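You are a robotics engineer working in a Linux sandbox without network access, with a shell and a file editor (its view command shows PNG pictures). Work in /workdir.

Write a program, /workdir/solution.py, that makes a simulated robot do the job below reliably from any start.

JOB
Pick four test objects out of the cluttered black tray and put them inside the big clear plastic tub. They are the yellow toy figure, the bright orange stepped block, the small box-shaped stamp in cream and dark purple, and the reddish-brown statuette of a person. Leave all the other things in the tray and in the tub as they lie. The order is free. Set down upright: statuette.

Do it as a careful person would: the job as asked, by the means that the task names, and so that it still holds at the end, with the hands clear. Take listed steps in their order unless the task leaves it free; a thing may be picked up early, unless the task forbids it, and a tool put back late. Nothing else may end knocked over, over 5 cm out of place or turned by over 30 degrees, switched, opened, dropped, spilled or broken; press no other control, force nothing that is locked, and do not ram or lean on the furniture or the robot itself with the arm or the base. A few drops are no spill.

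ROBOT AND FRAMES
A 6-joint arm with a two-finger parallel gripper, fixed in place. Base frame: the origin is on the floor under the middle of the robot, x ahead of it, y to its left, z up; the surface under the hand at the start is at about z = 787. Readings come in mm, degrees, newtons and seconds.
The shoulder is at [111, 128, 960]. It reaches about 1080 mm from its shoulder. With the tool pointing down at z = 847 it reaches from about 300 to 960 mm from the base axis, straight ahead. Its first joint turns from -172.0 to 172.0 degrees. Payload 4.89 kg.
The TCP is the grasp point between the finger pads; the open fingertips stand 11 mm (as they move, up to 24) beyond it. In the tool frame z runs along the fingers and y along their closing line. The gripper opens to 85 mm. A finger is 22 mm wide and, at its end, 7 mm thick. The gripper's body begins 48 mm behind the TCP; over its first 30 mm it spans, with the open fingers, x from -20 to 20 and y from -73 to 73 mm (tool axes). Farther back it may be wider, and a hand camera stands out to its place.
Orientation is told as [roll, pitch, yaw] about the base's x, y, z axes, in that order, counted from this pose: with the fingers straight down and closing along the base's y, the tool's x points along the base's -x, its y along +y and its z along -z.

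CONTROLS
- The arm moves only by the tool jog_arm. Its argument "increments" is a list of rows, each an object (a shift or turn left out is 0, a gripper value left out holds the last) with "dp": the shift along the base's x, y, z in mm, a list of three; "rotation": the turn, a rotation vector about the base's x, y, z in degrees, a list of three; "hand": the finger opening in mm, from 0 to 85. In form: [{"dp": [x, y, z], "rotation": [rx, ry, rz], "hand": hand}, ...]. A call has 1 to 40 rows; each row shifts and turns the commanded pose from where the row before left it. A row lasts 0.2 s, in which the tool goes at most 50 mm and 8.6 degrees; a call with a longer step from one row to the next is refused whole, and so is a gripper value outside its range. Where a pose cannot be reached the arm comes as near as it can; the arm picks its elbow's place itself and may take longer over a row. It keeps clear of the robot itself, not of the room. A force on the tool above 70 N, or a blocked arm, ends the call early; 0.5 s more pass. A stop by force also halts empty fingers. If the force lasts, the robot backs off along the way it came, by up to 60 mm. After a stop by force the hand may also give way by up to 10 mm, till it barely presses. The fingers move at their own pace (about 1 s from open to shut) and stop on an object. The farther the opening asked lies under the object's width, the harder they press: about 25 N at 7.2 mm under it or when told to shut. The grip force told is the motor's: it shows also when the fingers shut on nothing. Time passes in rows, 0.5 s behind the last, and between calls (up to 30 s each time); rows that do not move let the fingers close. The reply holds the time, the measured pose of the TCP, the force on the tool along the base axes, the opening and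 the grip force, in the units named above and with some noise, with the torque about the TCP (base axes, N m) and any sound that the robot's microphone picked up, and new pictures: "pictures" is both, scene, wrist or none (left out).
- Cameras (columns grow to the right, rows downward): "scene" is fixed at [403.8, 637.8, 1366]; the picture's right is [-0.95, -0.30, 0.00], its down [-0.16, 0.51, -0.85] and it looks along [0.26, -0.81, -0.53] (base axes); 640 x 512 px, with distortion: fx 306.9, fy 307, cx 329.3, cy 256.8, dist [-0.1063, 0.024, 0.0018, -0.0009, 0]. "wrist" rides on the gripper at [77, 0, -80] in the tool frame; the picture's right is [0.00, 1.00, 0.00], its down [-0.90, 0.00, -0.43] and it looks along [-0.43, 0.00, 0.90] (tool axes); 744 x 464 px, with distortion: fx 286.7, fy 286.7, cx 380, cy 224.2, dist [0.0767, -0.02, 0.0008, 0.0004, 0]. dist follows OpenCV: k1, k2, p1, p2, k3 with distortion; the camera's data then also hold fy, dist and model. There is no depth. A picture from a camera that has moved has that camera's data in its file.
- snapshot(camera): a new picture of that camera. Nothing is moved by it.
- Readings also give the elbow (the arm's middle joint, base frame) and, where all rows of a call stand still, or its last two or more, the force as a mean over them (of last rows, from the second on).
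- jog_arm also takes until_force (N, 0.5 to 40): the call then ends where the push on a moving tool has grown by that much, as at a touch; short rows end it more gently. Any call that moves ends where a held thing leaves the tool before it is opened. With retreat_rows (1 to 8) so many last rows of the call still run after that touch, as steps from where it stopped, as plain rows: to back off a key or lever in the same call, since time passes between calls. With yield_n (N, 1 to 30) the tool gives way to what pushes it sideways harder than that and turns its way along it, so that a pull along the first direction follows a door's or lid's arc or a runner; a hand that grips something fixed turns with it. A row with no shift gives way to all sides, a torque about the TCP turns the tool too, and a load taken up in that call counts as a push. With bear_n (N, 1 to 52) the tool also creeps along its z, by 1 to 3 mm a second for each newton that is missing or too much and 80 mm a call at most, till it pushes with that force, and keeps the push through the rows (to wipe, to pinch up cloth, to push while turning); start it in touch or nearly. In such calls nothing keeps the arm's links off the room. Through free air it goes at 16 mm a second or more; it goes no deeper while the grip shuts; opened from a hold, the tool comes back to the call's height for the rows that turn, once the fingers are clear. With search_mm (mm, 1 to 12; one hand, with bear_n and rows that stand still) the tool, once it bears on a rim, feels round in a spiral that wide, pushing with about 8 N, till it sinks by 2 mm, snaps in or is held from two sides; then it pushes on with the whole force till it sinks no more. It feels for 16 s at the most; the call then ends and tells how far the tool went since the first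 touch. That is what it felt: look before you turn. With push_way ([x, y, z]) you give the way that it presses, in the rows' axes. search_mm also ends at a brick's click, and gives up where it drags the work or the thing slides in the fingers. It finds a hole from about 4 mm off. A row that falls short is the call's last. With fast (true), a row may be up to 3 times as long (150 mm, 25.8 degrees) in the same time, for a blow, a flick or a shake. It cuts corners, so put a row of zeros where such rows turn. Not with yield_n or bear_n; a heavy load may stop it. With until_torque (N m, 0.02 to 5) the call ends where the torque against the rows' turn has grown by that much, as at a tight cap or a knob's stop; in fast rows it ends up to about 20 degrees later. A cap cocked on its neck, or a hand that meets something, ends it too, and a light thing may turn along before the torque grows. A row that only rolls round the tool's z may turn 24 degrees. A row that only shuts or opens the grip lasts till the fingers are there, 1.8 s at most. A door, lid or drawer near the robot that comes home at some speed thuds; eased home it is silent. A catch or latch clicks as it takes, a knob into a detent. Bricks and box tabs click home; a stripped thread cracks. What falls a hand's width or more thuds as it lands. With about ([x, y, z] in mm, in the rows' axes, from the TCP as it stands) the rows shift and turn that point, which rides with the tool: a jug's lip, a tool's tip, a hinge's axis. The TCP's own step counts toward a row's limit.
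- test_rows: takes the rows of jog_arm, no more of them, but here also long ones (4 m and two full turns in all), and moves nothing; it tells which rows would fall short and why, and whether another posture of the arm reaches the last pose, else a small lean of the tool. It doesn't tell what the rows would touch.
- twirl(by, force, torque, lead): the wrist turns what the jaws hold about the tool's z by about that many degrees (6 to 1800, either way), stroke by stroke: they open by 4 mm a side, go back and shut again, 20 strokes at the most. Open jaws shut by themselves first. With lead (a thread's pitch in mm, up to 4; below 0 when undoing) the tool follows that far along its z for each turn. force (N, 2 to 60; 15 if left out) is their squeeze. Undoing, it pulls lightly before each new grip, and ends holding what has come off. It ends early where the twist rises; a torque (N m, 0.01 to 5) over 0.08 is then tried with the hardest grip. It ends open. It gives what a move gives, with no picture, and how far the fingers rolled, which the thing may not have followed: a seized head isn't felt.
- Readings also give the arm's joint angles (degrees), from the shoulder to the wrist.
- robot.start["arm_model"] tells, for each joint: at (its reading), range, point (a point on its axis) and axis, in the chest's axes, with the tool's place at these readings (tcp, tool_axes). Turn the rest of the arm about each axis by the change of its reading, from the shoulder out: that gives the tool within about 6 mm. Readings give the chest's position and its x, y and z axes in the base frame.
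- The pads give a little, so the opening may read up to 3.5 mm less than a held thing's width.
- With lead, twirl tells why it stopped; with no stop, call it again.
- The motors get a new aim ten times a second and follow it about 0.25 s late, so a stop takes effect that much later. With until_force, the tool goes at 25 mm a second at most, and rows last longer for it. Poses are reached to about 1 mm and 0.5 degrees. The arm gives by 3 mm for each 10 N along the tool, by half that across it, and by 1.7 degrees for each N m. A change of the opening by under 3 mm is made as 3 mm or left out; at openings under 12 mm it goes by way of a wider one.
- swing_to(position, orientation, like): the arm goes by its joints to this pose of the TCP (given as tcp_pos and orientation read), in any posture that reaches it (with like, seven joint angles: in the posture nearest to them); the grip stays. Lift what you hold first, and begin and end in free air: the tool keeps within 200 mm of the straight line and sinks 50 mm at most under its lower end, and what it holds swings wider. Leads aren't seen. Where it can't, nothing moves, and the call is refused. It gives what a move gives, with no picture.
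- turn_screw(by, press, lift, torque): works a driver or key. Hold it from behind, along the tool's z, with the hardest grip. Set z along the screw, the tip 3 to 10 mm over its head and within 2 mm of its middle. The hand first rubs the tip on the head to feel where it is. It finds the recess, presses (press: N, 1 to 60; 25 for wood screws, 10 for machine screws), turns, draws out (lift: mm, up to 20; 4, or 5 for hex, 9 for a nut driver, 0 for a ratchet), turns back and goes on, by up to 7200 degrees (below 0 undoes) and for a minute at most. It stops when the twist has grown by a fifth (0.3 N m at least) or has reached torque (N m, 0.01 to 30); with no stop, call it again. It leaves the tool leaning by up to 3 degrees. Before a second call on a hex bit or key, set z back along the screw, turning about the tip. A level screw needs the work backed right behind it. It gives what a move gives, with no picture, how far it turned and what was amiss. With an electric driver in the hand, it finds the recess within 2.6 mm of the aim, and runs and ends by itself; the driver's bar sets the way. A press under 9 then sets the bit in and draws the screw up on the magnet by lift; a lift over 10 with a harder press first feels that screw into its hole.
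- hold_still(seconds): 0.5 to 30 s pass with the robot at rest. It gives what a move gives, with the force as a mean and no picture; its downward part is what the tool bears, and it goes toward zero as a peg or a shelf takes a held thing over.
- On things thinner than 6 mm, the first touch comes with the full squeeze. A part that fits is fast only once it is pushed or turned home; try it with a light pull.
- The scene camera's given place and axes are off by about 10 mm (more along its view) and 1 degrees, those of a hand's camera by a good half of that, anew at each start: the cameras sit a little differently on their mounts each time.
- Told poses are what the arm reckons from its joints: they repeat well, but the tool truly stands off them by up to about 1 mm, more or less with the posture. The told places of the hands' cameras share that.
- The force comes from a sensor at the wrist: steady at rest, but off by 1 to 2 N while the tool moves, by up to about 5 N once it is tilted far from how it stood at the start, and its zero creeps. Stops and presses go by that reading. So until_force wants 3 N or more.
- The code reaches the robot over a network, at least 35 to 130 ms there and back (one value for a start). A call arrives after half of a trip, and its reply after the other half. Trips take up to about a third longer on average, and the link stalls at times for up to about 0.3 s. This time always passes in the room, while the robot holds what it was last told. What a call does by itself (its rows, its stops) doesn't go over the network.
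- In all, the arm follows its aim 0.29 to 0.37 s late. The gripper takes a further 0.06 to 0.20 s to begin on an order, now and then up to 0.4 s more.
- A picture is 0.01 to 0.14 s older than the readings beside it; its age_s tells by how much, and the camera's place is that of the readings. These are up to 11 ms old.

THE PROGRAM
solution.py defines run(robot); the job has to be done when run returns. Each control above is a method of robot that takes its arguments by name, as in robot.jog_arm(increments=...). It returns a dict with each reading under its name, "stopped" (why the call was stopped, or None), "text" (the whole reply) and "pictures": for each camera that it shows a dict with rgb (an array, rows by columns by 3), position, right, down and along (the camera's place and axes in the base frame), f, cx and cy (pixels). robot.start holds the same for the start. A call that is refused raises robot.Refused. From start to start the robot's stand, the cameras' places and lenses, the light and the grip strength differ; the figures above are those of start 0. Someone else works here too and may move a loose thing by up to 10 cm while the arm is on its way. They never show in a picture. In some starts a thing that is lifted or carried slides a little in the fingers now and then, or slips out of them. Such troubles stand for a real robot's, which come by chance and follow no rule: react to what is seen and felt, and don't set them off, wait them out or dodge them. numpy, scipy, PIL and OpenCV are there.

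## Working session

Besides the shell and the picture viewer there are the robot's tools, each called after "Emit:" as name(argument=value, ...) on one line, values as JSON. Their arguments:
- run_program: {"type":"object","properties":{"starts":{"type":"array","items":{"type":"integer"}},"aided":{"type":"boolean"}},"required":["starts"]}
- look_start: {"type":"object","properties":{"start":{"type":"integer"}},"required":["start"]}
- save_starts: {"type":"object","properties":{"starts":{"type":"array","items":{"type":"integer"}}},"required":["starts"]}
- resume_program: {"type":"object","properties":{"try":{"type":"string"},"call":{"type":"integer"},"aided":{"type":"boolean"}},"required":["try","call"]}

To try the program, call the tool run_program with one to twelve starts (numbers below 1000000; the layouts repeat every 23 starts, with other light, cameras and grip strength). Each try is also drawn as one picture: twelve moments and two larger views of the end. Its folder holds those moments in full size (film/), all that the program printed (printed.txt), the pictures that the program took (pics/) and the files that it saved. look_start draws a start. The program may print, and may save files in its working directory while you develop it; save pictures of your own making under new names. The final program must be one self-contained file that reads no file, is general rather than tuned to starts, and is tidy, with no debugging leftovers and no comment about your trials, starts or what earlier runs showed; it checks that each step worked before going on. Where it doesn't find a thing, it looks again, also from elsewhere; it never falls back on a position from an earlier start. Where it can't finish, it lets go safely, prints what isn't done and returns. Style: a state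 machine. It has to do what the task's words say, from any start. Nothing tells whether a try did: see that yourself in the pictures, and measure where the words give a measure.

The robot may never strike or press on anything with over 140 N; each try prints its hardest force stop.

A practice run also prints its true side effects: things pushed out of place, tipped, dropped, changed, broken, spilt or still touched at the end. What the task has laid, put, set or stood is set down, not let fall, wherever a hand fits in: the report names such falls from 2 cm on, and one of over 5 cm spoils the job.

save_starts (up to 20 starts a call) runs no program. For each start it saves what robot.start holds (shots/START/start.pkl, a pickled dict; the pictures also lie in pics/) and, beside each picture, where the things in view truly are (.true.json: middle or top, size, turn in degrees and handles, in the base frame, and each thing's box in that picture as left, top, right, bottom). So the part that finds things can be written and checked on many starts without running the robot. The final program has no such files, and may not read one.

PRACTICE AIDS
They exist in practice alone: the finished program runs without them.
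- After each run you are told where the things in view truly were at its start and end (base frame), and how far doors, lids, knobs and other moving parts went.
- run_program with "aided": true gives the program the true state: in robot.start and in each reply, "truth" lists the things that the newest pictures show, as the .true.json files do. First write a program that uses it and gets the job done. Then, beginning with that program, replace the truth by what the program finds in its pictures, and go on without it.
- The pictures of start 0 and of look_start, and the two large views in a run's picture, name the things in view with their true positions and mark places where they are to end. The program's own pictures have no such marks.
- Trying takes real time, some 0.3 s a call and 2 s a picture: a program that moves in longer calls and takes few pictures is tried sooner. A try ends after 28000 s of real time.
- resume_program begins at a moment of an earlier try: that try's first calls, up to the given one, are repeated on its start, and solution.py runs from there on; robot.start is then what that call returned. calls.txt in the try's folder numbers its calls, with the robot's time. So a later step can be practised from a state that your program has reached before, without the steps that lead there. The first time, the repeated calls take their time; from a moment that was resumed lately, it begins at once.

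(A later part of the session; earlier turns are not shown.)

```bash
cd /workdir && ls -la . src dev && cat build.sh && wc -l src/*.py
```

```text
.:
total 128
drwxr-xr-x  8 agent agent  4096 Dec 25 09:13 .
drwxr-xr-x 22 root  root   4096 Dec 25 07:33 ..
-rwxr-xr-x  1 agent agent   265 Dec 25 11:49 build.sh
drwxr-xr-x  2 agent agent  4096 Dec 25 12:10 dev
drwxr-xr-x  2 agent agent  4096 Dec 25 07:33 pics
drwxr-xr-x 54 agent agent  4096 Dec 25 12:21 runs
drwxr-xr-x 28 agent agent  4096 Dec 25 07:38 shots
-rw-r--r--  1 agent agent 91527 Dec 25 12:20 solution.py
drwxr-xr-x  2 agent agent  4096 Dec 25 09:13 src
drwxr-xr-x  3 agent agent  4096 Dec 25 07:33 start0

dev:
total 185924
drwxr-xr-x 2 agent agent     4096 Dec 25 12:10 .
drwxr-xr-x 8 agent agent     4096 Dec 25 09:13 ..
-rw-r--r-- 1 agent agent 18652007 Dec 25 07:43 V3.pkl
-rw-r--r-- 1 agent agent 76697063 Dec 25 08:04 V6.pkl
-rw-r--r-- 1 agent agent    90175 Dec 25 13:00 _all.py
-rw-r--r-- 1 agent agent     2109 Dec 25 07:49 aid1.py
-rw-r--r-- 1 agent agent     1748 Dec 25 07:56 aid2.py
-rw-r--r-- 1 agent agent      803 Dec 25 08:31 aid3.py
-rw-r--r-- 1 agent agent     2693 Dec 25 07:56 aid_base.py
-rw-r--r-- 1 agent agent      558 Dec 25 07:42 c1.py
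-rw-r--r-- 1 agent agent      184 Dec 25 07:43 c2.py
-rw-r--r-- 1 agent agent      256 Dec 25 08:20 cal0.npy
-rw-r--r-- 1 agent agent      256 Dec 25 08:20 cal1.npy
-rw-r--r-- 1 agent agent      256 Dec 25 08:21 cal13.npy
-rw-r--r-- 1 agent agent      256 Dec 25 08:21 cal15.npy
-rw-r--r-- 1 agent agent      256 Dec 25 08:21 cal17.npy
-rw-r--r-- 1 agent agent      256 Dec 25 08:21 cal19.npy
-rw-r--r-- 1 agent agent      256 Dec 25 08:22 cal21.npy
-rw-r--r-- 1 agent agent      256 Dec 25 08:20 cal3.npy
-rw-r--r-- 1 agent agent      256 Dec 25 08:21 cal4.npy
-rw-r--r-- 1 agent agent      256 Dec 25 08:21 cal7.npy
-rw-r--r-- 1 agent agent      256 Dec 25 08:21 cal9.npy
-rw-r--r-- 1 agent agent      362 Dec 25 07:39 cams.py
-rw-r--r-- 1 agent agent     1878 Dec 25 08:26 col1.py
-rw-r--r-- 1 agent agent 15328926 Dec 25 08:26 colours.pkl
-rw-r--r-- 1 agent agent     3541 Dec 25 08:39 data.py
-rw-r--r-- 1 agent agent      406 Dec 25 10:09 ed.py
-rw-r--r-- 1 agent agent    83125 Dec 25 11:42 fallback_v1.py
-rw-r--r-- 1 agent agent     1485 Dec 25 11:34 fit2.py
-rw-r--r-- 1 agent agent     2687 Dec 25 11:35 fit3.py
-rw-r--r-- 1 agent agent     3784 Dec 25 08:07 fitm.py
-rw-r--r-- 1 agent agent     1885 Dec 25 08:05 hull.py
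-rwxr-xr-x 1 agent agent      930 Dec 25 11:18 lg.sh
-rw-r--r-- 1 agent agent     3644 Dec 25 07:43 lib0.py
-rw-r--r-- 1 agent agent      787 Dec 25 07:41 mont.py
-rw-r--r-- 1 agent agent      597 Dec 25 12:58 o1.txt
-rw-r--r-- 1 agent agent      500 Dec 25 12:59 o2.txt
-rw-r--r-- 1 agent agent      918 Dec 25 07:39 ov.py
-rw-r--r-- 1 agent agent  4312084 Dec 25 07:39 ovw0.png
-rw-r--r-- 1 agent agent  4111503 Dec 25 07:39 ovw1.png
-rw-r--r-- 1 agent agent  3654192 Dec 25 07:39 ovw2.png
-rw-r--r-- 1 agent agent  7929056 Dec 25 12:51 pin_crea.pkl
-rw-r--r-- 1 agent agent  6656880 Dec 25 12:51 pin_oran.pkl
-rw-r--r-- 1 agent agent  6039008 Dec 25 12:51 pin_redd.pkl
-rw-r--r-- 1 agent agent  3362544 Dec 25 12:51 pin_yell.pkl
-rw-r--r-- 1 agent agent     1419 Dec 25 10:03 rp.py
-rw-r--r-- 1 agent agent      731 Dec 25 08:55 setup.py
-rw-r--r-- 1 agent agent     1626 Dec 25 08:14 survey.py
-rw-r--r-- 1 agent agent     1518 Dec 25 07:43 sweep0.py
-rw-r--r-- 1 agent agent   753209 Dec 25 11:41 t.png
-rw-r--r-- 1 agent agent      507 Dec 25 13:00 t.py
-rw-r--r-- 1 agent agent  3805592 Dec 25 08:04 t0.png
-rw-r--r-- 1 agent agent  4107931 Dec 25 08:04 t1.png
-rw-r--r-- 1 agent agent   231344 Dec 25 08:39 t2.png
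-rw-r--r-- 1 agent agent      743 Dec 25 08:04 t3.py
-rw-r--r-- 1 agent agent      694 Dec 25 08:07 t4.py
-rw-r--r-- 1 agent agent      456 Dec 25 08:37 tb1.py
-rw-r--r-- 1 agent agent      770 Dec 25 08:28 tf1.py
-rw-r--r-- 1 agent agent     1806 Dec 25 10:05 th1.py
-rw-r--r-- 1 agent agent  9273898 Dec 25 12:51 things.pkl
-rw-r--r-- 1 agent agent     2758 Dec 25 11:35 toyfit.pkl
-rw-r--r-- 1 agent agent   393974 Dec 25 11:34 toyrays.pkl
-rw-r--r-- 1 agent agent     1591 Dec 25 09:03 tp1.py
-rw-r--r-- 1 agent agent     2231 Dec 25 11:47 tp2.py
-rw-r--r-- 1 agent agent     1967 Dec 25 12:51 tp4.py
-rw-r--r-- 1 agent agent      946 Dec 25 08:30 tray1.py
-rw-r--r-- 1 agent agent  8897792 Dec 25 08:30 trayM.npy
-rw-r--r-- 1 agent agent      675 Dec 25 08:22 tub1.py
-rw-r--r-- 1 agent agent      865 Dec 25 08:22 tub2.py
-rw-r--r-- 1 agent agent 15745664 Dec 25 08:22 tubM.npy
-rw-r--r-- 1 agent agent     5242 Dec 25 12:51 wrap.py

src:
total 116
drwxr-xr-x 2 agent agent  4096 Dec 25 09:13 .
drwxr-xr-x 8 agent agent  4096 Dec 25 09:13 ..
-rw-r--r-- 1 agent agent  8744 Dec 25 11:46 a_base.py
-rw-r--r-- 1 agent agent  6535 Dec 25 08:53 b_camera.py
-rw-r--r-- 1 agent agent  8461 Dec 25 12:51 c_shapes.py
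-rw-r--r-- 1 agent agent 13895 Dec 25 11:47 d_find.py
-rw-r--r-- 1 agent agent 13888 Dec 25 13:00 e_world.py
-rw-r--r-- 1 agent agent 18167 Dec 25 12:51 f_plan.py
-rw-r--r-- 1 agent agent 20485 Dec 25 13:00 g_job.py
#!/bin/sh
cd /workdir
cat src/[a-z]_*.py > solution.py
[ "$1" = dev ] && sed "s/^_INJECT = None/_INJECT = ${2:-None}/; s/^_ONLY = None/_ONLY = ${3:-None}/" dev/wrap.py >> solution.py
python -c "import ast;ast.parse(open('solution.py').read())" && wc -l solution.py
  217 src/a_base.py
  135 src/b_camera.py
  169 src/c_shapes.py
  282 src/d_find.py
  265 src/e_world.py
  317 src/f_plan.py
  426 src/g_job.py
 1811 total
```

```bash
cd /workdir && cat src/g_job.py
```

```text
# ---------------------------------------------------------------- the job

# x, y, z, pitch and yaw of the tool for a look over the whole table
OVERVIEW = [(600, -300, 1130, 0, 0), (600, 0, 1150, 20, 0), (650, 300, 1100, -15, 0),
            (740, 330, 1080, 0, -70), (760, 0, 1080, 15, 0), (720, -380, 1080, 0, 60)]
# the camera's place and what it looks at, from the middle of the tub's floor
TUB_VIEWS = [((-270, 130, 300), (-140, 0, 0)), ((-30, 200, 320), (-70, 0, 0)), ((50, 0, 320), (-20, -30, 0)),
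             ((-30, -210, 300), (-60, -40, 0)), ((-150, -90, 300), (-150, -60, 0)), ((-270, -130, 300), (-140, -40, 0)),
             ((-160, 150, 300), (-160, 110, 0))]
# the camera's place, from a thing
CLOSE_VIEWS = [(0, -140, 220), (-140, 0, 220), (0, 140, 220), (60, 0, 225)]
PATIENCE = 30        # visits to one state for one thing


class Job:
    """The state machine: each state is a method that returns the next one."""

    def __init__(self, robot):
        self.arm = Arm(robot)
        self.camera = Camera(robot.start['pictures']['wrist'], self.arm.at)
        self.world = World()
        self.tub, self.tray = self.world.tub, self.world.tray
        for thing in self.world.things:
            thing.pinches = Pinches(thing)
        self.queue, self.done = list(self.world.things), []
        self.decoys, self.guesses, self.visits = {}, [], collections.Counter()
        self.thing = self.floor = self.berth = None
        self.later, self.searches, self.unmoved = [], 0, 0
        self.holding, self.tub_known, self.table_known = False, False, False

    def run(self):
        state, faults = self.survey, 0
        while state:
            self.visits[self.thing, state] += 1
            if self.visits[self.thing, state] > PATIENCE and state in (self.inspect, self.aim):
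                state = self.let_go if self.holding else self.give_up
            try:
                state = state()
            except (self.arm.robot.Refused, ValueError, IndexError) as fault:
                print(f'The step "{state.__name__}" failed: {fault}')
                faults += 1
                state = (None if faults > 5 else self.let_go if self.holding
                         else self.choose if faults < 4 and self.thing else self.finish)
        self.report()

    def report(self):
        for thing in self.world.things:
            if thing not in self.done:
                inside = thing.pose is not None and self.tub.heights is not None and self.in_order(thing)
                print(f'Not done: the {thing.name} ' + ('fell into the tub and could not be taken again.'
                                                        if inside else 'was not set down properly in the tub.'))

    # ------------------------------------------------------------ moving and looking

    def travel(self, goal, hand=None, picture=False):
        """Rises and goes to above the goal, clear of everything; tells whether it got there."""
        gone, load = ([self.thing], carried(self.thing, self.berth.grasp.hold)) if self.holding else ([], None)
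        gap = self.arm.gap if hand is None else max(hand, self.arm.gap)
        _, route = Planner(self.arm, self.world, gone).route(self.arm.at, goal, gap, load)
        if route[0, 2, 3] > self.arm.at[2, 3] + 10 and not self.arm.follow(route[:1], 25 if self.holding else 45):
            return False
        return self.arm.follow(route[1:], 30 if self.holding else 48, hand, picture)

    def view(self, shaded=False):
        return View(self.camera, self.arm.picture(), self.arm.gap, shaded)

    def overview(self, variant):
        views = []
        for x, y, z, pitch, yaw in OVERVIEW:
            tool = pose(yawed(yaw + 35 * variant) @ turn([0, pitch, 0]) @ DOWN, [x - 110 * variant, y * (1 + variant / 6), z])
            if self.arm.reaches(tool):
                if self.tub.heights is None:
                    self.arm.follow([tool], hand=OPEN, picture=True)
                else:
                    self.travel(tool, OPEN, picture=True)
                views.append(self.view())
        return views

    def look(self, sights):
        """Views for pairs of the camera's place and its target."""
        views = []
        for eye, target in sights:
            tool = self.arm.viewpoint(self.camera.mount, eye, target, TABLE + self.tub.top + 42)
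            if tool is not None:
                self.travel(tool, OPEN, picture=True)
                views.append(self.view())
        return views

    def look_round(self, middle, turned=0):
        offsets = CLOSE_VIEWS @ yawed(turned).T
        if norm(middle + offsets[-1] - spot(self.arm.at)) < norm(middle + offsets[0] - spot(self.arm.at)):
            offsets = offsets[::-1]
        return self.look([(middle + offset, middle) for offset in offsets])

    def look_into_tub(self):
        outward = self.tub.pose @ pose(yawed(180 * (self.tub.pose[0, 0] < 0)), [0, 0, 0])
        return self.look([placed(outward, np.array(sight)) for sight in TUB_VIEWS])

    def map_tub(self, views):
        self.tub.track(views)
        self.world.sense_floor(views[:len(TUB_VIEWS)], self.tub.depth > 3, TABLE + self.tub.floor)
        self.tub_known = True

    def locate(self, thing, views, near, radius):
        """Finds the thing's pose within the radius; tells whether the views show it there."""
        volume = votes(thing, views) * (norm(ROOM[..., :2] - near[:2]) < radius)
        fits = [fit(thing, views, peak) for peak in peaks(volume, 1 + (radius > 100))]
        if thing.pose is not None:
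            fits.append(refine(thing, views, thing.pose[None]))
        fits = [at for at in fits if convincing(thing, views, at)]
        if fits:
            at = sided(thing, views, likeliest(thing, views, np.array(fits)))
            thing.pose = seated(thing, views, at, self.world.ground()[cells(thing.centre(at))])
        forget(views)
        return bool(fits)

    def in_order(self, thing):
        """Whether the thing is inside the tub, with a proper side up."""
        points = placed(thing.pose, thing.points)
        return (self.tub.inside(points).min() > -25 and thing.centre()[2] < TABLE + self.tub.top - 20
                and angle(thing.pose[2, :3], thing.ends).min() < (12 if thing.upright else 40))

    def still_holds(self):
        """Lets the fingers come to rest; if the thing is leaving them, the hand rises so as not to press on it."""
        arm, gap = self.arm, self.berth.grasp.width
        for _ in range(4):
            if arm.reply['stopped'] or abs(arm.gap - gap) > 3:
                rise, gap = 20 * (arm.gap < gap - 10), arm.gap
                arm.follow([shifted(arm.at, rise * UP)], 20, hand=0)
        self.holding = arm.gap > 5
        return self.holding

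    def feel_hold(self):
        """Sees how the thing sits in the hand and notes that in the berth."""
        grasp = self.berth.grasp
        hold = in_hand(self.thing, self.view(shaded=True), self.arm.at, grasp)
        width = grasp.width if abs(self.arm.gap - grasp.width) < 4 else self.arm.gap + 1
        self.berth = self.berth._replace(grasp=grasp._replace(tool=self.arm.at, hold=hold, width=width))

    def withdraw(self):
        self.arm.follow([backed(self.arm.at, 45)], 12)

    # ------------------------------------------------------------ where to put a thing

    def choose_berth(self, grasps):
        """A berth in the tub; or on the table if the thing is better taken anew from there."""
        self.berth, self.later = None, []
        if grasps:
            self.berth_in_tub(grasps)
            if self.berth is None or self.berth.merit < -40:
                self.berth_on_table(grasps)

    def berth_in_tub(self, grasps):
        self.floor = Floor(Planner(self.arm, self.world, [self.thing]), self.tub.depth > 0, TABLE + self.tub.floor, 4)
        choices = [self.floor.berths(self.thing, grasps, self.thing.ends)]
        if choices[0]:
            for k, other in enumerate(self.queue[1:], 2):
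                if other.pose is not None:
                    likely = Planner(self.arm, self.world, self.queue[:k]).grasps(other, other.pose, 40)
                    choices.append(self.floor.berths(other, likely, other.ends))
            self.berth, self.later = self.floor.pack([berths for berths in choices if berths])

    def berth_on_table(self, grasps):
        thing, radius = self.thing, norm(MAP - self.arm.base[:2])
        sideways = np.abs((MAP - spot(self.tub.pose)[:2]) @ self.tub.pose[:2, 1])
        area = (self.tub.depth < -90) & (sideways < 150) & (self.tray.depth < -170) & (radius > 380) & (radius < 650)
        if not self.table_known and not self.holding:
            self.world.sense_floor(self.look_round(at_level(MAP[area].mean(0), TABLE + 60)), area, TABLE)
            self.table_known = True
        floor = Floor(Planner(self.arm, self.world, [thing]), area, TABLE, 14)
        options = [(up, 50 + 40 * sum(angle(up, stop) < 10 for stop in thing.stops)) for up in thing.rests]
        if self.holding:
            options.append((-grasps[0].hold[:3, 2], 150))
        best = self.berth.merit if self.berth else -np.inf if self.holding else -290
        for up, handicap in options:
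            for merit, berth in floor.stopovers(thing, grasps, up):
                if merit - handicap > best:
                    best, self.floor, self.berth, self.later = merit - handicap, floor, berth, []

    # ------------------------------------------------------------ states

    def survey(self):
        """Finds the tub, the tray and the four things, and maps what lies in the tub."""
        views = [self.view()]
        for variant in range(3):
            views += self.overview(variant)
            self.camera.whiten(views)
            self.camera.calibrate(views)
            if self.tub.search(views) and self.tray.search(views):
                break
        else:
            print('The tub and the tray were not both found.')
            return self.finish
        self.tub.stand()
        self.tray.stand()
        forget(views, everything=True)
        close = self.look_into_tub()
        self.camera.calibrate(views + close)
        self.tray.track(views)
        for thing in self.queue:
            self.decoys[thing] = votes(thing, views)
            for peak in peaks(self.decoys[thing] * (self.tray.inside(ROOM) > -10), 1):
                nearest = sorted(views, key=lambda view: norm(spot(view.eye) - peak))[:4]
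                thing.pose = fit(thing, nearest, peak)
                self.decoys[thing] *= norm(ROOM[..., :2] - peak[:2]) > thing.radius + 25
                forget(views)
        forget(views, everything=True)
        self.map_tub(close)
        return self.choose

    def choose(self):
        if not self.queue:
            return self.review
        self.thing, self.searches = self.queue[0], 0
        self.guesses = [] if self.thing.pose is None else [self.thing.centre()]
        return self.inspect

    def search(self):
        """Looks over the whole table for a thing that isn't where it was expected."""
        if self.searches == 3:
            return self.give_up
        volume = votes(self.thing, self.overview(self.searches))
        self.guesses = peaks(volume - 1.5 * ndimage.maximum_filter(self.decoys[self.thing], 3), 3)
        self.searches += 1
        return self.inspect

    def inspect(self):
        """Takes a close look at the thing, at the other things near it and at what else is in the way."""
        if not self.guesses:
            self.thing.pose = None
            return self.search
        thing, guess, before = self.thing, self.guesses.pop(0), self.thing.pose
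        views = self.look_round(guess, 25 * (self.visits[thing, self.inspect] % 3 - 1))
        if len(views) < 3 or not self.locate(thing, views, guess, 220):
            return self.inspect
        self.guesses, self.searches = [thing.centre()], 0
        self.unmoved = self.unmoved + 1 if before is not None and thing.moved(before, thing.pose) < 4 else 0
        if norm(thing.centre() - guess) > 70:
            return self.inspect
        for other in self.world.placed_things([thing]):
            if norm(other.centre() - thing.centre()) < 170:
                self.locate(other, views, other.centre(), 100)
        self.world.sense_clutter(views, thing.centre())
        return self.plan

    def plan(self):
        """Chooses a grasp and a berth."""
        if not self.tub_known:
            self.map_tub(self.look_into_tub())
        self.choose_berth(Planner(self.arm, self.world, [self.thing]).grasps(self.thing, self.thing.pose))
        if self.berth and (self.berth.grasp.merit > -50 or not self.in_order(self.thing)):
            return self.approach
        return self.put_off if self.in_order(self.thing) else self.drag

    def drag(self):
        """Slides a hemmed-in thing to where the fingers fit round it."""
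        arm, drag = self.arm, Planner(self.arm, self.world, [self.thing]).drag(self.thing)
        if drag is None or self.visits[self.thing, self.drag] > 5:
            return self.put_off
        tool, shift = drag
        above = shifted(tool, 30 * UP)
        if self.travel(above, 0) and arm.follow([above], 20):
            arm.follow([shifted(tool, -12 * UP)], 3, until_force=4)
            if arm.reply['stopped'] and arm.at[2, 3] < tool[2, 3] + 10:
                arm.follow([shifted(arm.at, shift)], 6, bear_n=6, push_way=[0, 0, -1])
            arm.follow([shifted(arm.at, 30 * UP)], 12)
        return self.inspect

    def approach(self):
        """Brings the open fingers round the thing, as long as it stays where it was."""
        thing, grasp = self.thing, self.berth.grasp
        above = backed(grasp.tool, 55)
        if not (self.travel(above, grasp.opening) and self.arm.follow([above], 20, picture=True)):
            thing.pinches.doubt(grasp, 15)
            return self.inspect
        wary = self.unmoved < 3
        if wary and displacement(thing, self.view(shaded=True)) > 5:
            return self.inspect
        free = self.arm.follow([grasp.tool], 5, picture=True, until_force=4)
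        moved = wary and displacement(thing, self.view(shaded=True)) > 6
        if not moved and (free or norm(spot(self.arm.at) - spot(grasp.tool)) < 4):
            return self.grip
        if not moved:
            thing.pinches.doubt(grasp, 15)
        self.arm.follow([above], 12)
        return self.inspect

    def grip(self):
        grasp = self.berth.grasp
        self.arm.grip(0)
        if not -7 < self.arm.gap - grasp.width < 7:
            self.arm.grip(grasp.opening)
            self.withdraw()
            self.thing.pinches.doubt(grasp, 15)
            return self.inspect
        self.holding, self.unmoved = True, 0
        self.berth = self.berth._replace(grasp=grasp._replace(tool=self.arm.at, hold=inverse(self.thing.pose) @ self.arm.at))
        return self.lift

    def lift(self):
        _, route = self.floor.way_to(self.berth)
        if self.arm.follow([shifted(self.arm.at, 24 * UP)], 8):
            self.arm.follow(route[:1], 20, picture=True)
        return self.aim

    def aim(self):
        """Suits the berth to how the thing sits in the hand now."""
        if not self.still_holds():
            return self.recover
        expected = self.berth.merit
        self.feel_hold()
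        if self.floor.merits(self.thing, self.berth.pose[None], self.berth.grasp)[0] < expected - 2:
            self.berth = self.floor.adjusted(self.berth, self.later)
        if self.berth.merit < expected - 25:
            self.choose_berth([self.berth.grasp])
        if self.berth is None:
            return self.let_go
        goal = self.berth.pose @ self.berth.grasp.hold
        swing = norm(turn_vector(axes(goal) @ axes(self.arm.at).T))
        return self.set_down if norm((spot(goal) - spot(self.arm.at))[:2]) < 30 and swing < 20 else self.carry

    def carry(self):
        if not self.travel(self.berth.pose @ self.berth.grasp.hold, picture=True) and self.still_holds():
            self.thing.blocked.append(self.berth.pose)
        return self.aim

    def set_down(self):
        """Lowers the thing till the floor bears it; if something else is in the way, it aims anew."""
        thing, arm, goal = self.thing, self.arm, self.berth.pose @ self.berth.grasp.hold
        if self.travel(goal) and arm.follow([shifted(goal, 16 * UP)], 5, until_force=4):
            arm.follow([shifted(goal, -14 * UP)], 3, until_force=4)
        if not self.still_holds():
            return self.recover
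        if abs(arm.at[2, 3] - goal[2, 3]) > 4:
            self.feel_hold()
        at = arm.at @ inverse(self.berth.grasp.hold)
        height = placed(at, thing.skin)[:, 2].min() - self.floor.z
        askew = angle(at[2, :3], self.berth.pose[2, :3])
        if (height < 6 and askew < 12) if thing.upright else (height < 9 + 5 * len(thing.blocked) and askew < 35):
            return self.release
        if height >= 6:
            thing.blocked.append(self.berth.pose)
            self.tub_known = False
        self.travel(arm.at, picture=True)
        return self.aim

    def release(self):
        self.thing.pose = self.arm.at @ inverse(self.berth.grasp.hold)
        self.arm.grip(min(max(self.berth.grasp.width, self.arm.gap) + RELEASE, OPEN))
        self.holding = False
        self.withdraw()
        self.guesses = [self.thing.centre()]
        if self.tub.inside(self.thing.centre()) > 0:
            return self.verify
        self.thing.stops.append(self.thing.pose[2, :3])
        return self.inspect

    def let_go(self):
        """There is no berth for the held thing: lowers it where it is till it is borne, and opens the hand."""
        self.arm.follow([pose(axes(self.arm.at), at_level(spot(self.arm.at)[:2], TABLE))], 5, until_force=4)
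        self.arm.grip(min(self.arm.gap + RELEASE, OPEN))
        self.holding, self.tub_known = False, False
        self.thing.pose, self.guesses = None, [spot(self.arm.at)]
        self.withdraw()
        return self.inspect

    def verify(self):
        thing = self.thing
        views = self.look_round(thing.centre())
        if not (self.locate(thing, views, thing.centre(), 100) and self.in_order(thing)):
            return self.inspect
        self.done.append(self.queue.pop(0))
        return self.choose

    def recover(self):
        """The thing has left the fingers: it is to be found and taken again, from wherever it lies."""
        fell_from = self.thing.centre(self.arm.at @ inverse(self.berth.grasp.hold))
        self.thing.pinches.doubt(self.berth.grasp, 2)
        self.thing.pose, self.thing.stops = None, []
        self.tub_known &= self.tub.inside(fell_from) < -80
        self.arm.follow([shifted(self.arm.at, 40 * UP)], 20)
        self.guesses = [at_level(fell_from[:2], TABLE + 35)]
        return self.inspect

    def put_off(self):
        """No plan was found: looks once more, then lets the other things go first, then takes any side up."""
        thing, count = self.thing, self.visits[self.thing, self.put_off]
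        if count > (1 if self.in_order(thing) else 4):
            return self.give_up
        if count == 2:
            self.queue.append(self.queue.pop(0))
            return self.choose
        if count == 4 and not thing.upright:
            thing.ends = thing.rests
        self.tub_known = False
        return self.inspect

    def give_up(self):
        self.queue.pop(0)
        return self.choose

    def review(self):
        """A last look at all that was set down; what has been disturbed is done again."""
        self.thing = None
        if self.visits[None, self.review] < 3 and self.done:
            views = self.look_into_tub()
            self.map_tub(views)
            for thing in self.done[:]:
                nearest = sorted(views, key=lambda view: norm(spot(view.eye) - thing.centre()))[:4]
                if not (self.locate(thing, nearest, thing.centre(), 100) and self.in_order(thing)):
                    close = self.look_round(thing.centre())
                    if not (self.locate(thing, close, thing.centre(), 100) and self.in_order(thing)):
                        self.done.remove(thing)
                        self.queue.append(thing)
        return self.choose if self.queue else self.finish

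    def finish(self):
        """Takes the hand out of the way."""
        if self.tub.heights is not None:
            self.travel(pose(DOWN, OVERVIEW[1][:3]))


def run(robot):
    Job(robot).run()
```

```bash
cd /workdir && cat src/a_base.py src/b_camera.py src/c_shapes.py
```

```text
import collections
import itertools

import cv2
import numpy as np
from scipy import ndimage, optimize, spatial
from scipy.spatial.transform import Rotation

cv2.setNumThreads(1)

UP = np.array([0.0, 0.0, 1.0])
DOWN = np.diag([-1.0, 1.0, -1.0])       # the tool's axes when it points straight down
TABLE = 787.0
OPEN = 85.0
STILL = [{'dp': [0, 0, 0]}]


# ---------------------------------------------------------------- geometry

def turn(vectors):
    """Rotation matrices for rotation vectors in degrees."""
    vectors = np.asarray(vectors, float)
    matrices = Rotation.from_rotvec(vectors.reshape(-1, 3), degrees=True).as_matrix()
    return matrices.reshape(vectors.shape[:-1] + (3, 3))


def turn_vector(matrices):
    vectors = Rotation.from_matrix(matrices.reshape(-1, 3, 3)).as_rotvec(degrees=True)
    return vectors.reshape(matrices.shape[:-1])


def yawed(degrees):
    return turn(np.multiply.outer(degrees, UP))


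def norm(vectors):
    return np.linalg.norm(vectors, axis=-1)


def unit(vectors):
    return vectors / np.maximum(norm(vectors), 1e-9)[..., None]


def angle(a, b):
    return np.degrees(np.arccos(np.clip(np.sum(unit(a) * unit(b), -1), -1, 1)))


def shortest_turn(a, b):
    """The rotation vector that takes direction a to direction b."""
    return unit(np.cross(a, b) + [1e-9, 0, 0]) * angle(a, b)[..., None]


def lattice(*axes):
    return np.stack(np.meshgrid(*axes, indexing='ij'), -1)


def at_level(flat, z):
    return np.concatenate([flat, np.broadcast_to(np.float32(z), flat.shape[:-1])[..., None]], -1)


def pose(rotation, position):
    """4 x 4 poses from rotations and positions; the two broadcast."""
    position = np.asarray(position, float)
    out = np.zeros(np.broadcast_shapes(rotation.shape[:-2], position.shape[:-1]) + (4, 4))
    out[..., :3, :3], out[..., :3, 3], out[..., 3, 3] = rotation, position, 1
    return out


def spot(poses):
    return poses[..., :3, 3]


def axes(poses):
    return poses[..., :3, :3]


def shifted(poses, shift):
    return pose(axes(poses), spot(poses) + shift)


def inverse(poses):
    return np.linalg.inv(poses)


def placed(poses, points):
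    """The points (n, 3) as each of the poses carries them."""
    return points @ axes(poses).swapaxes(-1, -2) + spot(poses)[..., None, :]


# ---------------------------------------------------------------- the robot

def lean(tools):
    return angle(tools[..., :3, 2], -UP)


def backed(tools, distance):
    return shifted(tools, -distance * tools[..., :3, 2])


def fingertip(gap):
    """How far the fingertips stand beyond the TCP: they swing on 57 mm links."""
    return 24.3 - 57 + np.sqrt(57 ** 2 - (gap / 2 - 5.3) ** 2)


def finger_parts(gap):
    """Pads, followers and links as prisms along the tool's x: (half width, outline in y, z)."""
    y, z = gap / 2, fingertip(gap)
    finger = [(11, [(y, z), (y + 8, z), (y + 9, z - 38), (y, z - 38)]),
              (14, [(y, z - 37), (y + 26, z - 37), (y + 32, z - 50), (y, z - 50)]),
              (20, [(y + 1, z - 46), (y + 32, z - 48), (64 + gap / 10, -66 - gap / 4), (6, -82)])]
    return [(half, np.array(outline) * (side, 1)) for half, outline in finger for side in (1, -1)]


class Arm:
    """Kinematics and motion of the arm."""

    def __init__(self, robot):
        self.robot = robot
        model = robot.start['arm_model']
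        chest = np.array(robot.start['chest position'])
        point, axis = np.array(model['point']), np.array(model['axis'])
        self.base = point[0] + chest
        self.side = (point[5] - point[0]) @ axis[1]
        self.links = [norm(np.cross(point[b] - point[a], axis[1])) for a, b in ((1, 3), (3, 4))]
        self.wrist = abs((point[6] - point[5]) @ axis[5])
        self.length = (model['tcp'] - point[5]) @ axis[6]
        self.note(robot.start)

    def note(self, reply):
        self.reply = reply
        self.gap = reply['finger_gap']
        turned = Rotation.from_euler('xyz', reply['orientation'], degrees=True).as_matrix()
        self.at = pose(turned @ DOWN, reply['tcp_pos'])

    def posture(self, poses):
        """Base joint, last joint, stretch, bend of the wrist, and the centres of its three joints."""
        along = poses[..., :3, 2]
        centre = spot(poses) - self.length * along
        out = centre - self.base
        radius = np.maximum(norm(out[..., :2]), self.side)
        first = np.arctan2(out[..., 1], out[..., 0]) - np.arcsin(self.side / radius)
        across = np.stack([-np.sin(first), np.cos(first), 0 * first], -1)
        fifth = unit(np.cross(across, along))
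        last = np.arctan2(np.sum(fifth * poses[..., :3, 1], -1), np.sum(fifth * poses[..., :3, 0], -1))
        joints = np.array([centre, centre + self.wrist * fifth, centre + self.wrist * fifth - self.side * across])
        return np.degrees(first), -np.degrees(last), norm(joints[2] - self.base), angle(across, along), joints

    def reaches(self, poses, spare=0):
        _, last, stretch, bend, joints = self.posture(poses)
        return ((np.abs(last) < 168 - spare / 4) & (np.abs(bend - 90) < 58)
                & (stretch < sum(self.links) - 17 - spare) & (stretch > 170 + 3 * lean(poses) + spare)
                & (norm((spot(poses) - self.base)[..., :2]) > 220 + 2 * lean(poses))
                & (joints[..., 2].min(0) > TABLE + 95))

    def coordinates(self, at):
        """Position, lean and yaw of a pose, the yaw unwrapped as the last joint must take it."""
        slant = shortest_turn(-UP, at[:3, 2])
        level = turn(-slant) @ axes(at) @ DOWN
        first, last = self.posture(at)[:2]
        yaw = np.degrees(np.arctan2(level[1, 0], level[0, 0]))
        yaw += 360 * np.round((first - last - yaw) / 360)
        return np.r_[spot(at), slant[:2], yaw]

    def between(self, start, end, step):
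        """Poses from behind start up to end, at most step mm and 7.5 degrees apart."""
        a, b = self.coordinates(start), self.coordinates(end)
        swing = norm(b[3:5] - a[3:5]) + abs(b[5] - a[5])
        count = int(np.ceil(max(norm(b[:3] - a[:3]) / step, swing / min(7.5, step / 4), 1)))
        c = np.linspace(a, b, count + 1)[1:]
        return pose(turn(c[:, 3:] * (1, 1, 0)) @ yawed(c[:, 5]) @ DOWN, c[:, :3])

    def follow(self, waypoints, step=45, hand=None, picture=False, **limits):
        """Goes through the waypoints; tells whether the tool got to the last one unhindered."""
        path = [self.at]
        for waypoint in waypoints:
            path.extend(self.between(path[-1], waypoint, step))
        while len(path) > 1:
            rows = [{'dp': (spot(b) - spot(a)).tolist(), 'rotation': turn_vector(axes(b) @ axes(a).T).tolist()}
                    for a, b in zip(path, path[1:39])]
            path = path[len(rows):]
            shown = picture and len(path) == 1
            if hand is not None:
                rows[0]['hand'] = float(hand)
            self.note(self.robot.jog_arm(increments=rows + STILL * 2 * shown,
                                         pictures='wrist' if shown else 'none', **limits))
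            error = inverse(path[0]) @ self.at
            if self.reply['stopped'] or norm(spot(error)) > 8 or norm(turn_vector(axes(error))) > 4:
                return False
        return True

    def grip(self, gap):
        self.note(self.robot.jog_arm(increments=[{'hand': float(gap)}] + STILL * 2))

    def picture(self):
        if 'wrist' not in self.reply['pictures']:
            self.note(self.robot.jog_arm(increments=STILL * 2, pictures='wrist'))
        return self.reply['pictures']['wrist']

    def viewpoint(self, mount, eye, target, lowest):
        """The handiest tool pose that has the camera at or near eye and the target well in view."""
        eye = np.array(eye, float)
        out = unit((eye - self.base) * (1, 1, 0))
        leans = turn(np.multiply.outer(np.arange(-20, 36, 5), np.cross(out, UP)))
        rotations = (leans[:, None] @ yawed(np.arange(0, 360, 10)) @ DOWN).reshape(-1, 3, 3)
        pull = -20 * out if norm((eye - self.base)[:2]) > 550 else 20 * out
        for _ in range(30):
            tools = pose(rotations, eye - rotations @ spot(mount))
            spot(tools)[:, 2] = np.maximum(spot(tools)[:, 2], lowest)
            seen = placed(inverse(tools @ mount), np.array([target], float))[:, 0]
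            off = np.degrees(np.arctan2(seen[:, :2], seen[:, 2:]))
            good = self.reaches(tools, 8) & (np.abs(off[:, 0]) < 28) & (np.abs(off[:, 1] + 7) < 13)
            if good.any():
                cost = (np.abs(self.posture(tools)[1] - self.posture(self.at)[1]) / 5
                        + lean(tools) + norm(off + (0, 5)))
                return tools[np.argmin(np.where(good, cost, np.inf))]
            eye += pull
        return None


# ---------------------------------------------------------------- the hand camera

class Camera:
    """The hand camera's lens, its place on the tool and its colour balance."""

    def __init__(self, picture, tool):
        self.matrix = np.array([[picture['f'], 0, picture['cx']],
                                [0, picture.get('fy', picture['f']), picture['cy']], [0, 0, 1.0]])
        self.dist = np.array(picture.get('dist', np.zeros(5)), float)
        self.shape = picture['rgb'].shape[:2]
        self.error = np.eye(4)
        self.balance = np.ones(3, np.float32)
        self.told_mount = inverse(tool) @ self.told(picture)

    @staticmethod
    def told(picture):
        left, _, right = np.linalg.svd(np.array([picture[k] for k in ('right', 'down', 'along')], float).T)
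        return pose(left @ right, picture['position'])

    @property
    def mount(self):
        return self.told_mount @ self.error

    def pixels(self, points):
        """Columns and rows of points that are given in the camera's frame."""
        k1, k2, p1, p2, k3 = self.dist.tolist()
        (fx, _, cx), (_, fy, cy) = self.matrix[:2].tolist()
        depth = np.maximum(points[..., 2], 1e-2)
        x, y = (points[..., 0] / depth).clip(-3, 3), (points[..., 1] / depth).clip(-3, 3)
        square = np.minimum(x * x + y * y, 3.0)
        gain = 1 + square * (k1 + square * (k2 + square * k3)) + 2 * (p1 * y + p2 * x)
        return (x * gain + p2 * square) * fx + cx, (y * gain + p1 * square) * fy + cy

    def rays(self, pixels):
        flat = cv2.undistortPoints(np.array(pixels, float).reshape(-1, 1, 2), self.matrix, self.dist)[:, 0]
        return np.c_[flat, np.ones(len(flat))]

    def hidden(self, gap):
        """The pixels that the gripper covers at this opening."""
        mask = np.zeros(self.shape, np.uint8)
        palm = (20, np.array([(-40, -50), (40, -50), (40, -82), (-40, -82)]))
        for half, outline in finger_parts(gap) + [palm]:
            rim = np.linspace(outline, np.roll(outline, 1, 0), 6).reshape(-1, 2)
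            corners = np.vstack([np.insert(rim, 0, x, 1) for x in (-half, half)])
            pixels = np.stack(self.pixels(placed(inverse(self.mount), corners)), 1)
            cv2.fillConvexPoly(mask, cv2.convexHull(pixels.round().astype(np.int32)), 1)
        return cv2.dilate(mask, np.ones((7, 7))) > 0

    def whiten(self, views):
        """Takes the colour cast from the many grey surfaces in the pictures."""
        colours = np.vstack([blur(np.float32(view.rgb), 3)[::8, ::8].reshape(-1, 3) for view in views])
        colours = colours[(colours.min(1) > 35) & (colours.max(1) < 230)]
        shares = colours / colours.mean(1, keepdims=True)
        grey = np.median(shares, 0)
        self.balance = 1 / np.median(shares[norm(shares - grey) < 0.1], 0)

    def calibrate(self, views):
        """Corrects the mount so that features matched between views lie on crossing rays."""
        sift = cv2.SIFT_create(2500, contrastThreshold=0.02, enable_precise_upscale=True)
        features = []
        for view in views:
            grey = cv2.cvtColor(view.rgb, cv2.COLOR_RGB2GRAY)
            grey = cv2.convertScaleAbs(grey, alpha=np.clip(220 / np.percentile(grey, 99), 1, 3))
            keys, codes = sift.detectAndCompute(grey, np.uint8(~self.hidden(view.gap)))
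            small = np.array([key.size < 12 for key in keys])
            features.append((self.rays([key.pt for key in keys])[small],
                             np.sqrt(codes / codes.sum(1, keepdims=True))[small]))
        owners, rays = [], []
        for i, j in itertools.combinations(range(len(views)), 2):
            if norm(spot(views[i].told) - spot(views[j].told)) > 30:
                likeness = features[i][1] @ features[j][1].T
                best = likeness.argmax(1)
                second, first = (1 - np.partition(likeness, -2, axis=1)[:, -2:]).T
                good = (first < 0.56 * second) & (likeness.argmax(0)[best] == np.arange(len(best)))
                owners += [(i, j)] * int(good.sum())
                rays.append(np.stack([features[i][0][good], features[j][0][best[good]]], 1))
        owners, rays, told = np.array(owners), np.vstack(rays), np.array([view.told for view in views])

        def misses(error, used):
            eyes = (told @ pose(turn(error[:3]), error[3:]))[owners[used]]
            sights = np.einsum('nkij,nkj->nki', axes(eyes), rays[used])
            normals = np.cross(sights, (spot(eyes[:, 1]) - spot(eyes[:, 0]))[:, None])
            lines = np.einsum('nkij,nki->nkj', axes(eyes), normals[:, ::-1])
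            return self.matrix[0, 0] * np.sum(normals[:, 0] * sights[:, 1], 1) / norm(lines[..., :2].reshape(-1, 4))

        error = np.zeros(6)
        for gate, scale in ((25, 3), (6, 1), (2, 0.5), (1.2, 0.3)):
            used = np.abs(misses(error, slice(None))) < gate
            error = optimize.least_squares(lambda e: np.r_[misses(e, used), 0.3 * e[:3], 0.03 * e[3:]],
                                           error, loss='cauchy', f_scale=scale).x
        self.error = pose(turn(error[:3]), error[3:])
        return used.sum()


class View:
    """One picture of the hand camera; shaded tells that the hand's shadow lies on what is looked for."""

    def __init__(self, camera, picture, gap, shaded=False):
        self.camera, self.gap, self.shaded = camera, gap, shaded
        self.rgb, self.told = np.array(picture['rgb'], np.uint8), camera.told(picture)
        self.layers = {}

    @property
    def eye(self):
        return self.told @ self.camera.error

    def layer(self, maker):
        """What the maker derives from the picture, worked out once."""
        if maker not in self.layers:
            self.layers[maker] = maker(self)
        return self.layers[maker]

    def pixels(self, points):
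        return self.camera.pixels(np.float32(points - spot(self.eye)) @ np.float32(axes(self.eye)))

    def sample(self, image, points):
        return lookup(image, *self.pixels(points))


def lookup(image, columns, rows):
    """The image at these places, 0 outside it."""
    flat = [np.float32(a).reshape(-1, a.shape[-1]) for a in (columns, rows)]
    parts = [cv2.remap(image, flat[0][i:i + 30000], flat[1][i:i + 30000], cv2.INTER_LINEAR)
             for i in range(0, len(flat[0]), 30000)]
    return np.concatenate(parts).reshape(columns.shape + image.shape[2:])


def blur(image, sigma):
    return cv2.GaussianBlur(image, (0, 0), sigma)


def uncovered(view):
    return np.float32(~view.camera.hidden(view.gap))


# ---------------------------------------------------------------- the four things

def box(middle, half, rounding=0.0):
    def distance(p):
        q = np.abs(p - middle) - half + rounding
        return norm(np.maximum(q, 0)) + np.minimum(q.max(-1), 0) - rounding
    return distance


def egg(middle, radii):
    def distance(p):
        q = (p - middle) / radii + 1e-6
        return norm(q) * (norm(q) - 1) / norm(q / radii)
    return distance


def limb(start, end, start_radius, end_radius):
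    def distance(p):
        line = np.subtract(end, start)
        t = np.clip((p - start) @ line / (line @ line), 0, 1)
        return norm(p - start - t[..., None] * line) - start_radius - t * (end_radius - start_radius)
    return distance


def polygon_distance(corners, p):
    """Signed distance of points in the plane from a polygon, negative inside."""
    corners = np.asarray(corners, float)
    nearest, inside = np.inf, False
    for a, b in zip(corners, np.roll(corners, -1, 0)):
        edge, q = b - a, p - a
        nearest = np.minimum(nearest, norm(q - np.clip(q @ edge / (edge @ edge), 0, 1)[..., None] * edge))
        left = (edge[0] * q[..., 1] - edge[1] * q[..., 0]) * edge[1] > 0
        inside = inside ^ (((a[1] > p[..., 1]) != (b[1] > p[..., 1])) & left)
    return np.where(inside, -nearest, nearest)


def prism(axis, low, high, corners):
    def distance(p):
        flat = polygon_distance(corners, np.delete(p, axis, -1))
        lengthwise = np.maximum(low - p[..., axis], p[..., axis] - high)
        return np.hypot(np.maximum(flat, 0), np.maximum(lengthwise, 0)) + np.minimum(np.maximum(flat, lengthwise), 0)
    return distance


def cut(part, level):
    """The part without what lies under this level."""
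    return lambda p: np.maximum(part(p), level - p[..., 2])


def paired(part):
    """The part and its mirror image across y."""
    return lambda p: part(np.stack([p[..., 0], np.abs(p[..., 1]), p[..., 2]], -1))


def sphere_points(count):
    z = 1 - (2 * np.arange(count) + 1) / count
    around = np.arange(count) * np.pi * (3 - np.sqrt(5))
    return np.stack([np.sqrt(1 - z * z) * np.cos(around), np.sqrt(1 - z * z) * np.sin(around), z], 1)


def spread(points, count):
    """Indices of points in an order that covers the cloud evenly from the first on."""
    order, gaps = [0], np.full(len(points), np.inf)
    for _ in range(min(count, len(points)) - 1):
        gaps = np.minimum(gaps, norm(points - points[order[-1]]))
        order.append(gaps.argmax())
    return order


def scales(points, labels):
    """Small overlapping convex pieces of a skin, each of one colour: their corners and their colours."""
    corners, colours = [], []
    for label in np.unique(labels):
        own = points[labels == label]
        gaps = norm(own[:, None] - own[spread(own, len(own) // 40 + 2)])
        for piece in (gaps < gaps.min(1, keepdims=True) + 5).T:
            corners.append(own[piece][np.argmax(own[piece] @ sphere_points(40).T, 0)])
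            colours.append(int(label))
    return np.array(corners), colours


class Field:
    """Distances on a regular grid; beyond the grid its border values hold."""

    def __init__(self, values, corner, cell):
        self.values, self.corner, self.cell = np.float32(values), np.asarray(corner, float), cell

    def __call__(self, points):
        index = np.moveaxis((points - self.corner) / self.cell, -1, 0)
        return ndimage.map_coordinates(self.values, index, order=1, mode='nearest')


SIGHTS = sphere_points(300)


class Thing:
    """A thing's shape and colours, and where it was last seen."""

    def __init__(self, name, half, parts, pinch_axes, ends, other_rests, upright=False, belly=0):
        self.name, self.pinch_axes, self.upright = name, unit(np.array(pinch_axes)), upright
        self.rests = unit(np.array(ends + other_rests, float))     # its directions that point up when it lies still
        self.ends = self.rests[:len(ends)]                         # those of them that it may be left with
        self.colours = list(parts)
        self.pose = self.pinches = None
        self.blocked = []       # poses at which it could not be set down
        self.stops = []         # the sides that were up when it was put on the table to be taken anew
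        grid = lattice(*[np.arange(-h - 12.3, h + 13, 1.5) for h in half])
        per_colour = np.array([np.min([part(grid) for part in group], 0) for group in parts.values()])
        values = per_colour.min(0)
        self.distance = Field(values, grid[0, 0, 0], 1.5)
        self.middle = grid[values < 0].mean(0)
        skin = np.abs(values) < 0.75
        normals = unit(np.stack(np.gradient(values), -1)[skin])
        self.skin = grid[skin] - normals * values[skin][:, None]
        telling = (norm(self.skin[:, :2]) < belly) & (np.abs(normals[:, 2]) > 0.6)
        self.belly = self.skin[telling], normals[telling]          # where its front differs from its back
        order = spread(self.skin, 2400)
        self.points, self.normals = np.float32(self.skin[order]), np.float32(normals[order])
        self.labels = per_colour.argmin(0)[skin][order]
        self.radius = norm(self.points).max()
        self.scales, self.scale_labels = scales(self.points, self.labels)
        self.visible = np.ones((len(SIGHTS), len(order)), bool)
        solid = np.pad(values < 0, 1)
        for run in np.arange(2, 80, 3.0):
            ahead = self.points + 1.2 * self.normals + run * SIGHTS[:, None]
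            index = np.rint((ahead - grid[0, 0, 0]) / 1.5).astype(int) + 1
            self.visible &= ~solid.take(np.ravel_multi_index(np.moveaxis(index, -1, 0), solid.shape, mode='clip'))

    def centre(self, at=None):
        return placed(self.pose if at is None else at, self.middle[None])[0]

    def tilt(self, poses):
        """How far it is from lying still on a level floor."""
        return angle(poses[..., None, 2, :3], self.rests).min(-1)

    def moved(self, start, poses):
        """How far its points go on average from one pose to the others."""
        return norm(placed(poses, self.points[:30]) - placed(start, self.points[:30])).mean(-1)


def make_things():
    x, y, z = np.eye(3)
    slants = [y + x, y - x, y + z, y - z]
    block = Thing('orange stepped block', (49, 17, 38), {'orange': [
        prism(1, -16.5, -3.2, [(-49, -37.5), (49, -37.5), (49, 37.5), (3, 37), (-12.5, 1.5), (-26.5, -1.5),
                               (-32, -19.5), (-49, -22.5)]),
        prism(1, -6, 16.5, [(-49, -37.5), (10.5, -37.5), (11.5, 28), (0, 27), (-4.5, 15), (-5, -7), (-22.5, -6),
                            (-23, -22), (-49, -22)])]}, [x, y, z], [z, y, -y], [(0.75, 0, -0.66)])
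    toy = Thing('yellow toy figure', (72, 60, 23), {'yellow': [
        cut(egg((-3, 0, -2.2), (40, 33, 24.7)), -21), egg((27, 0, 0.5), (16, 27.5, 14.5)), egg((56, 0, 1), (16, 15.5, 15.5)),
        limb((30, 0, 0.5), (50, 0, 2), 14, 12), paired(limb((-14, 14.5, -2), (-46, 23, -3), 18, 15.7)),
        paired(box((-63, 29, -1.5), (7, 11.5, 17.5), 4.5)), paired(limb((28.5, 13, 0), (15.5, 39, 0.5), 13, 10.5)),
        paired(egg((8.5, 52.5, 0.5), (10, 8, 6))), paired(limb((5, 47, 0), (-3, 49, 0.5), 2.5, 3))]},
        [y, z, x] + slants + [slant + 1.5 * y for slant in slants], [z], [(0.11, 0, -1), x], belly=34)
    stamp = Thing('cream and purple stamp', (43, 30, 18), {
        'cream': [paired(prism(1, 24, 30, [(-33, -17), (-8, -18), (32, -13), (32, 13), (-8, 18), (-33, 17)])),
                  box((-28.5, 0, 15.5), (4.5, 26, 1.8)), box((-28.5, 0, -15.5), (4.5, 26, 1.8))],
        'purple': [box((12, 0, 0), (24, 23.5, 16.5), 1)],
        'dark': [box((39, 0, 0), (4, 22, 14), 2), box((-16, 0, 0), (5, 17, 13)), box((-11, 0, 0), (2, 22, 15))]},
        [y, z], [z, -z, x, y, -y], [-x])
    statuette = Thing('reddish-brown statuette', (29, 35, 44), {'brown': [
        box((0, 0, -36.5), (28.5, 34.5, 7), 0.5), limb((6, 0, -26), (6.5, 0, -1), 15.5, 15),
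        egg((7, 0, 4.5), (14, 19, 9)), egg((6, 0, 29), (14.7, 14.7, 14.7)), limb((6, 0, 8), (6, 0, 20), 6, 6),
        paired(limb((7, 20, 6), (2, 21.5, -12), 5, 5.5)), paired(limb((1.5, 21.5, -11.5), (-13.5, 14.5, -16.5), 5.5, 5)),
        paired(limb((0, 9, -23), (-19, 11, -24), 7, 6)), paired(box((-23, 10.5, -19), (3.5, 5.5, 10), 2.5))]},
        [x, y, z, x + z, x - z] + slants, [z], [(-1, 0, -0.13), (1, 0, -0.1), (0, 1, -0.26), (0, -1, -0.26)], upright=True)
    return [block, toy, stamp, statuette]
```

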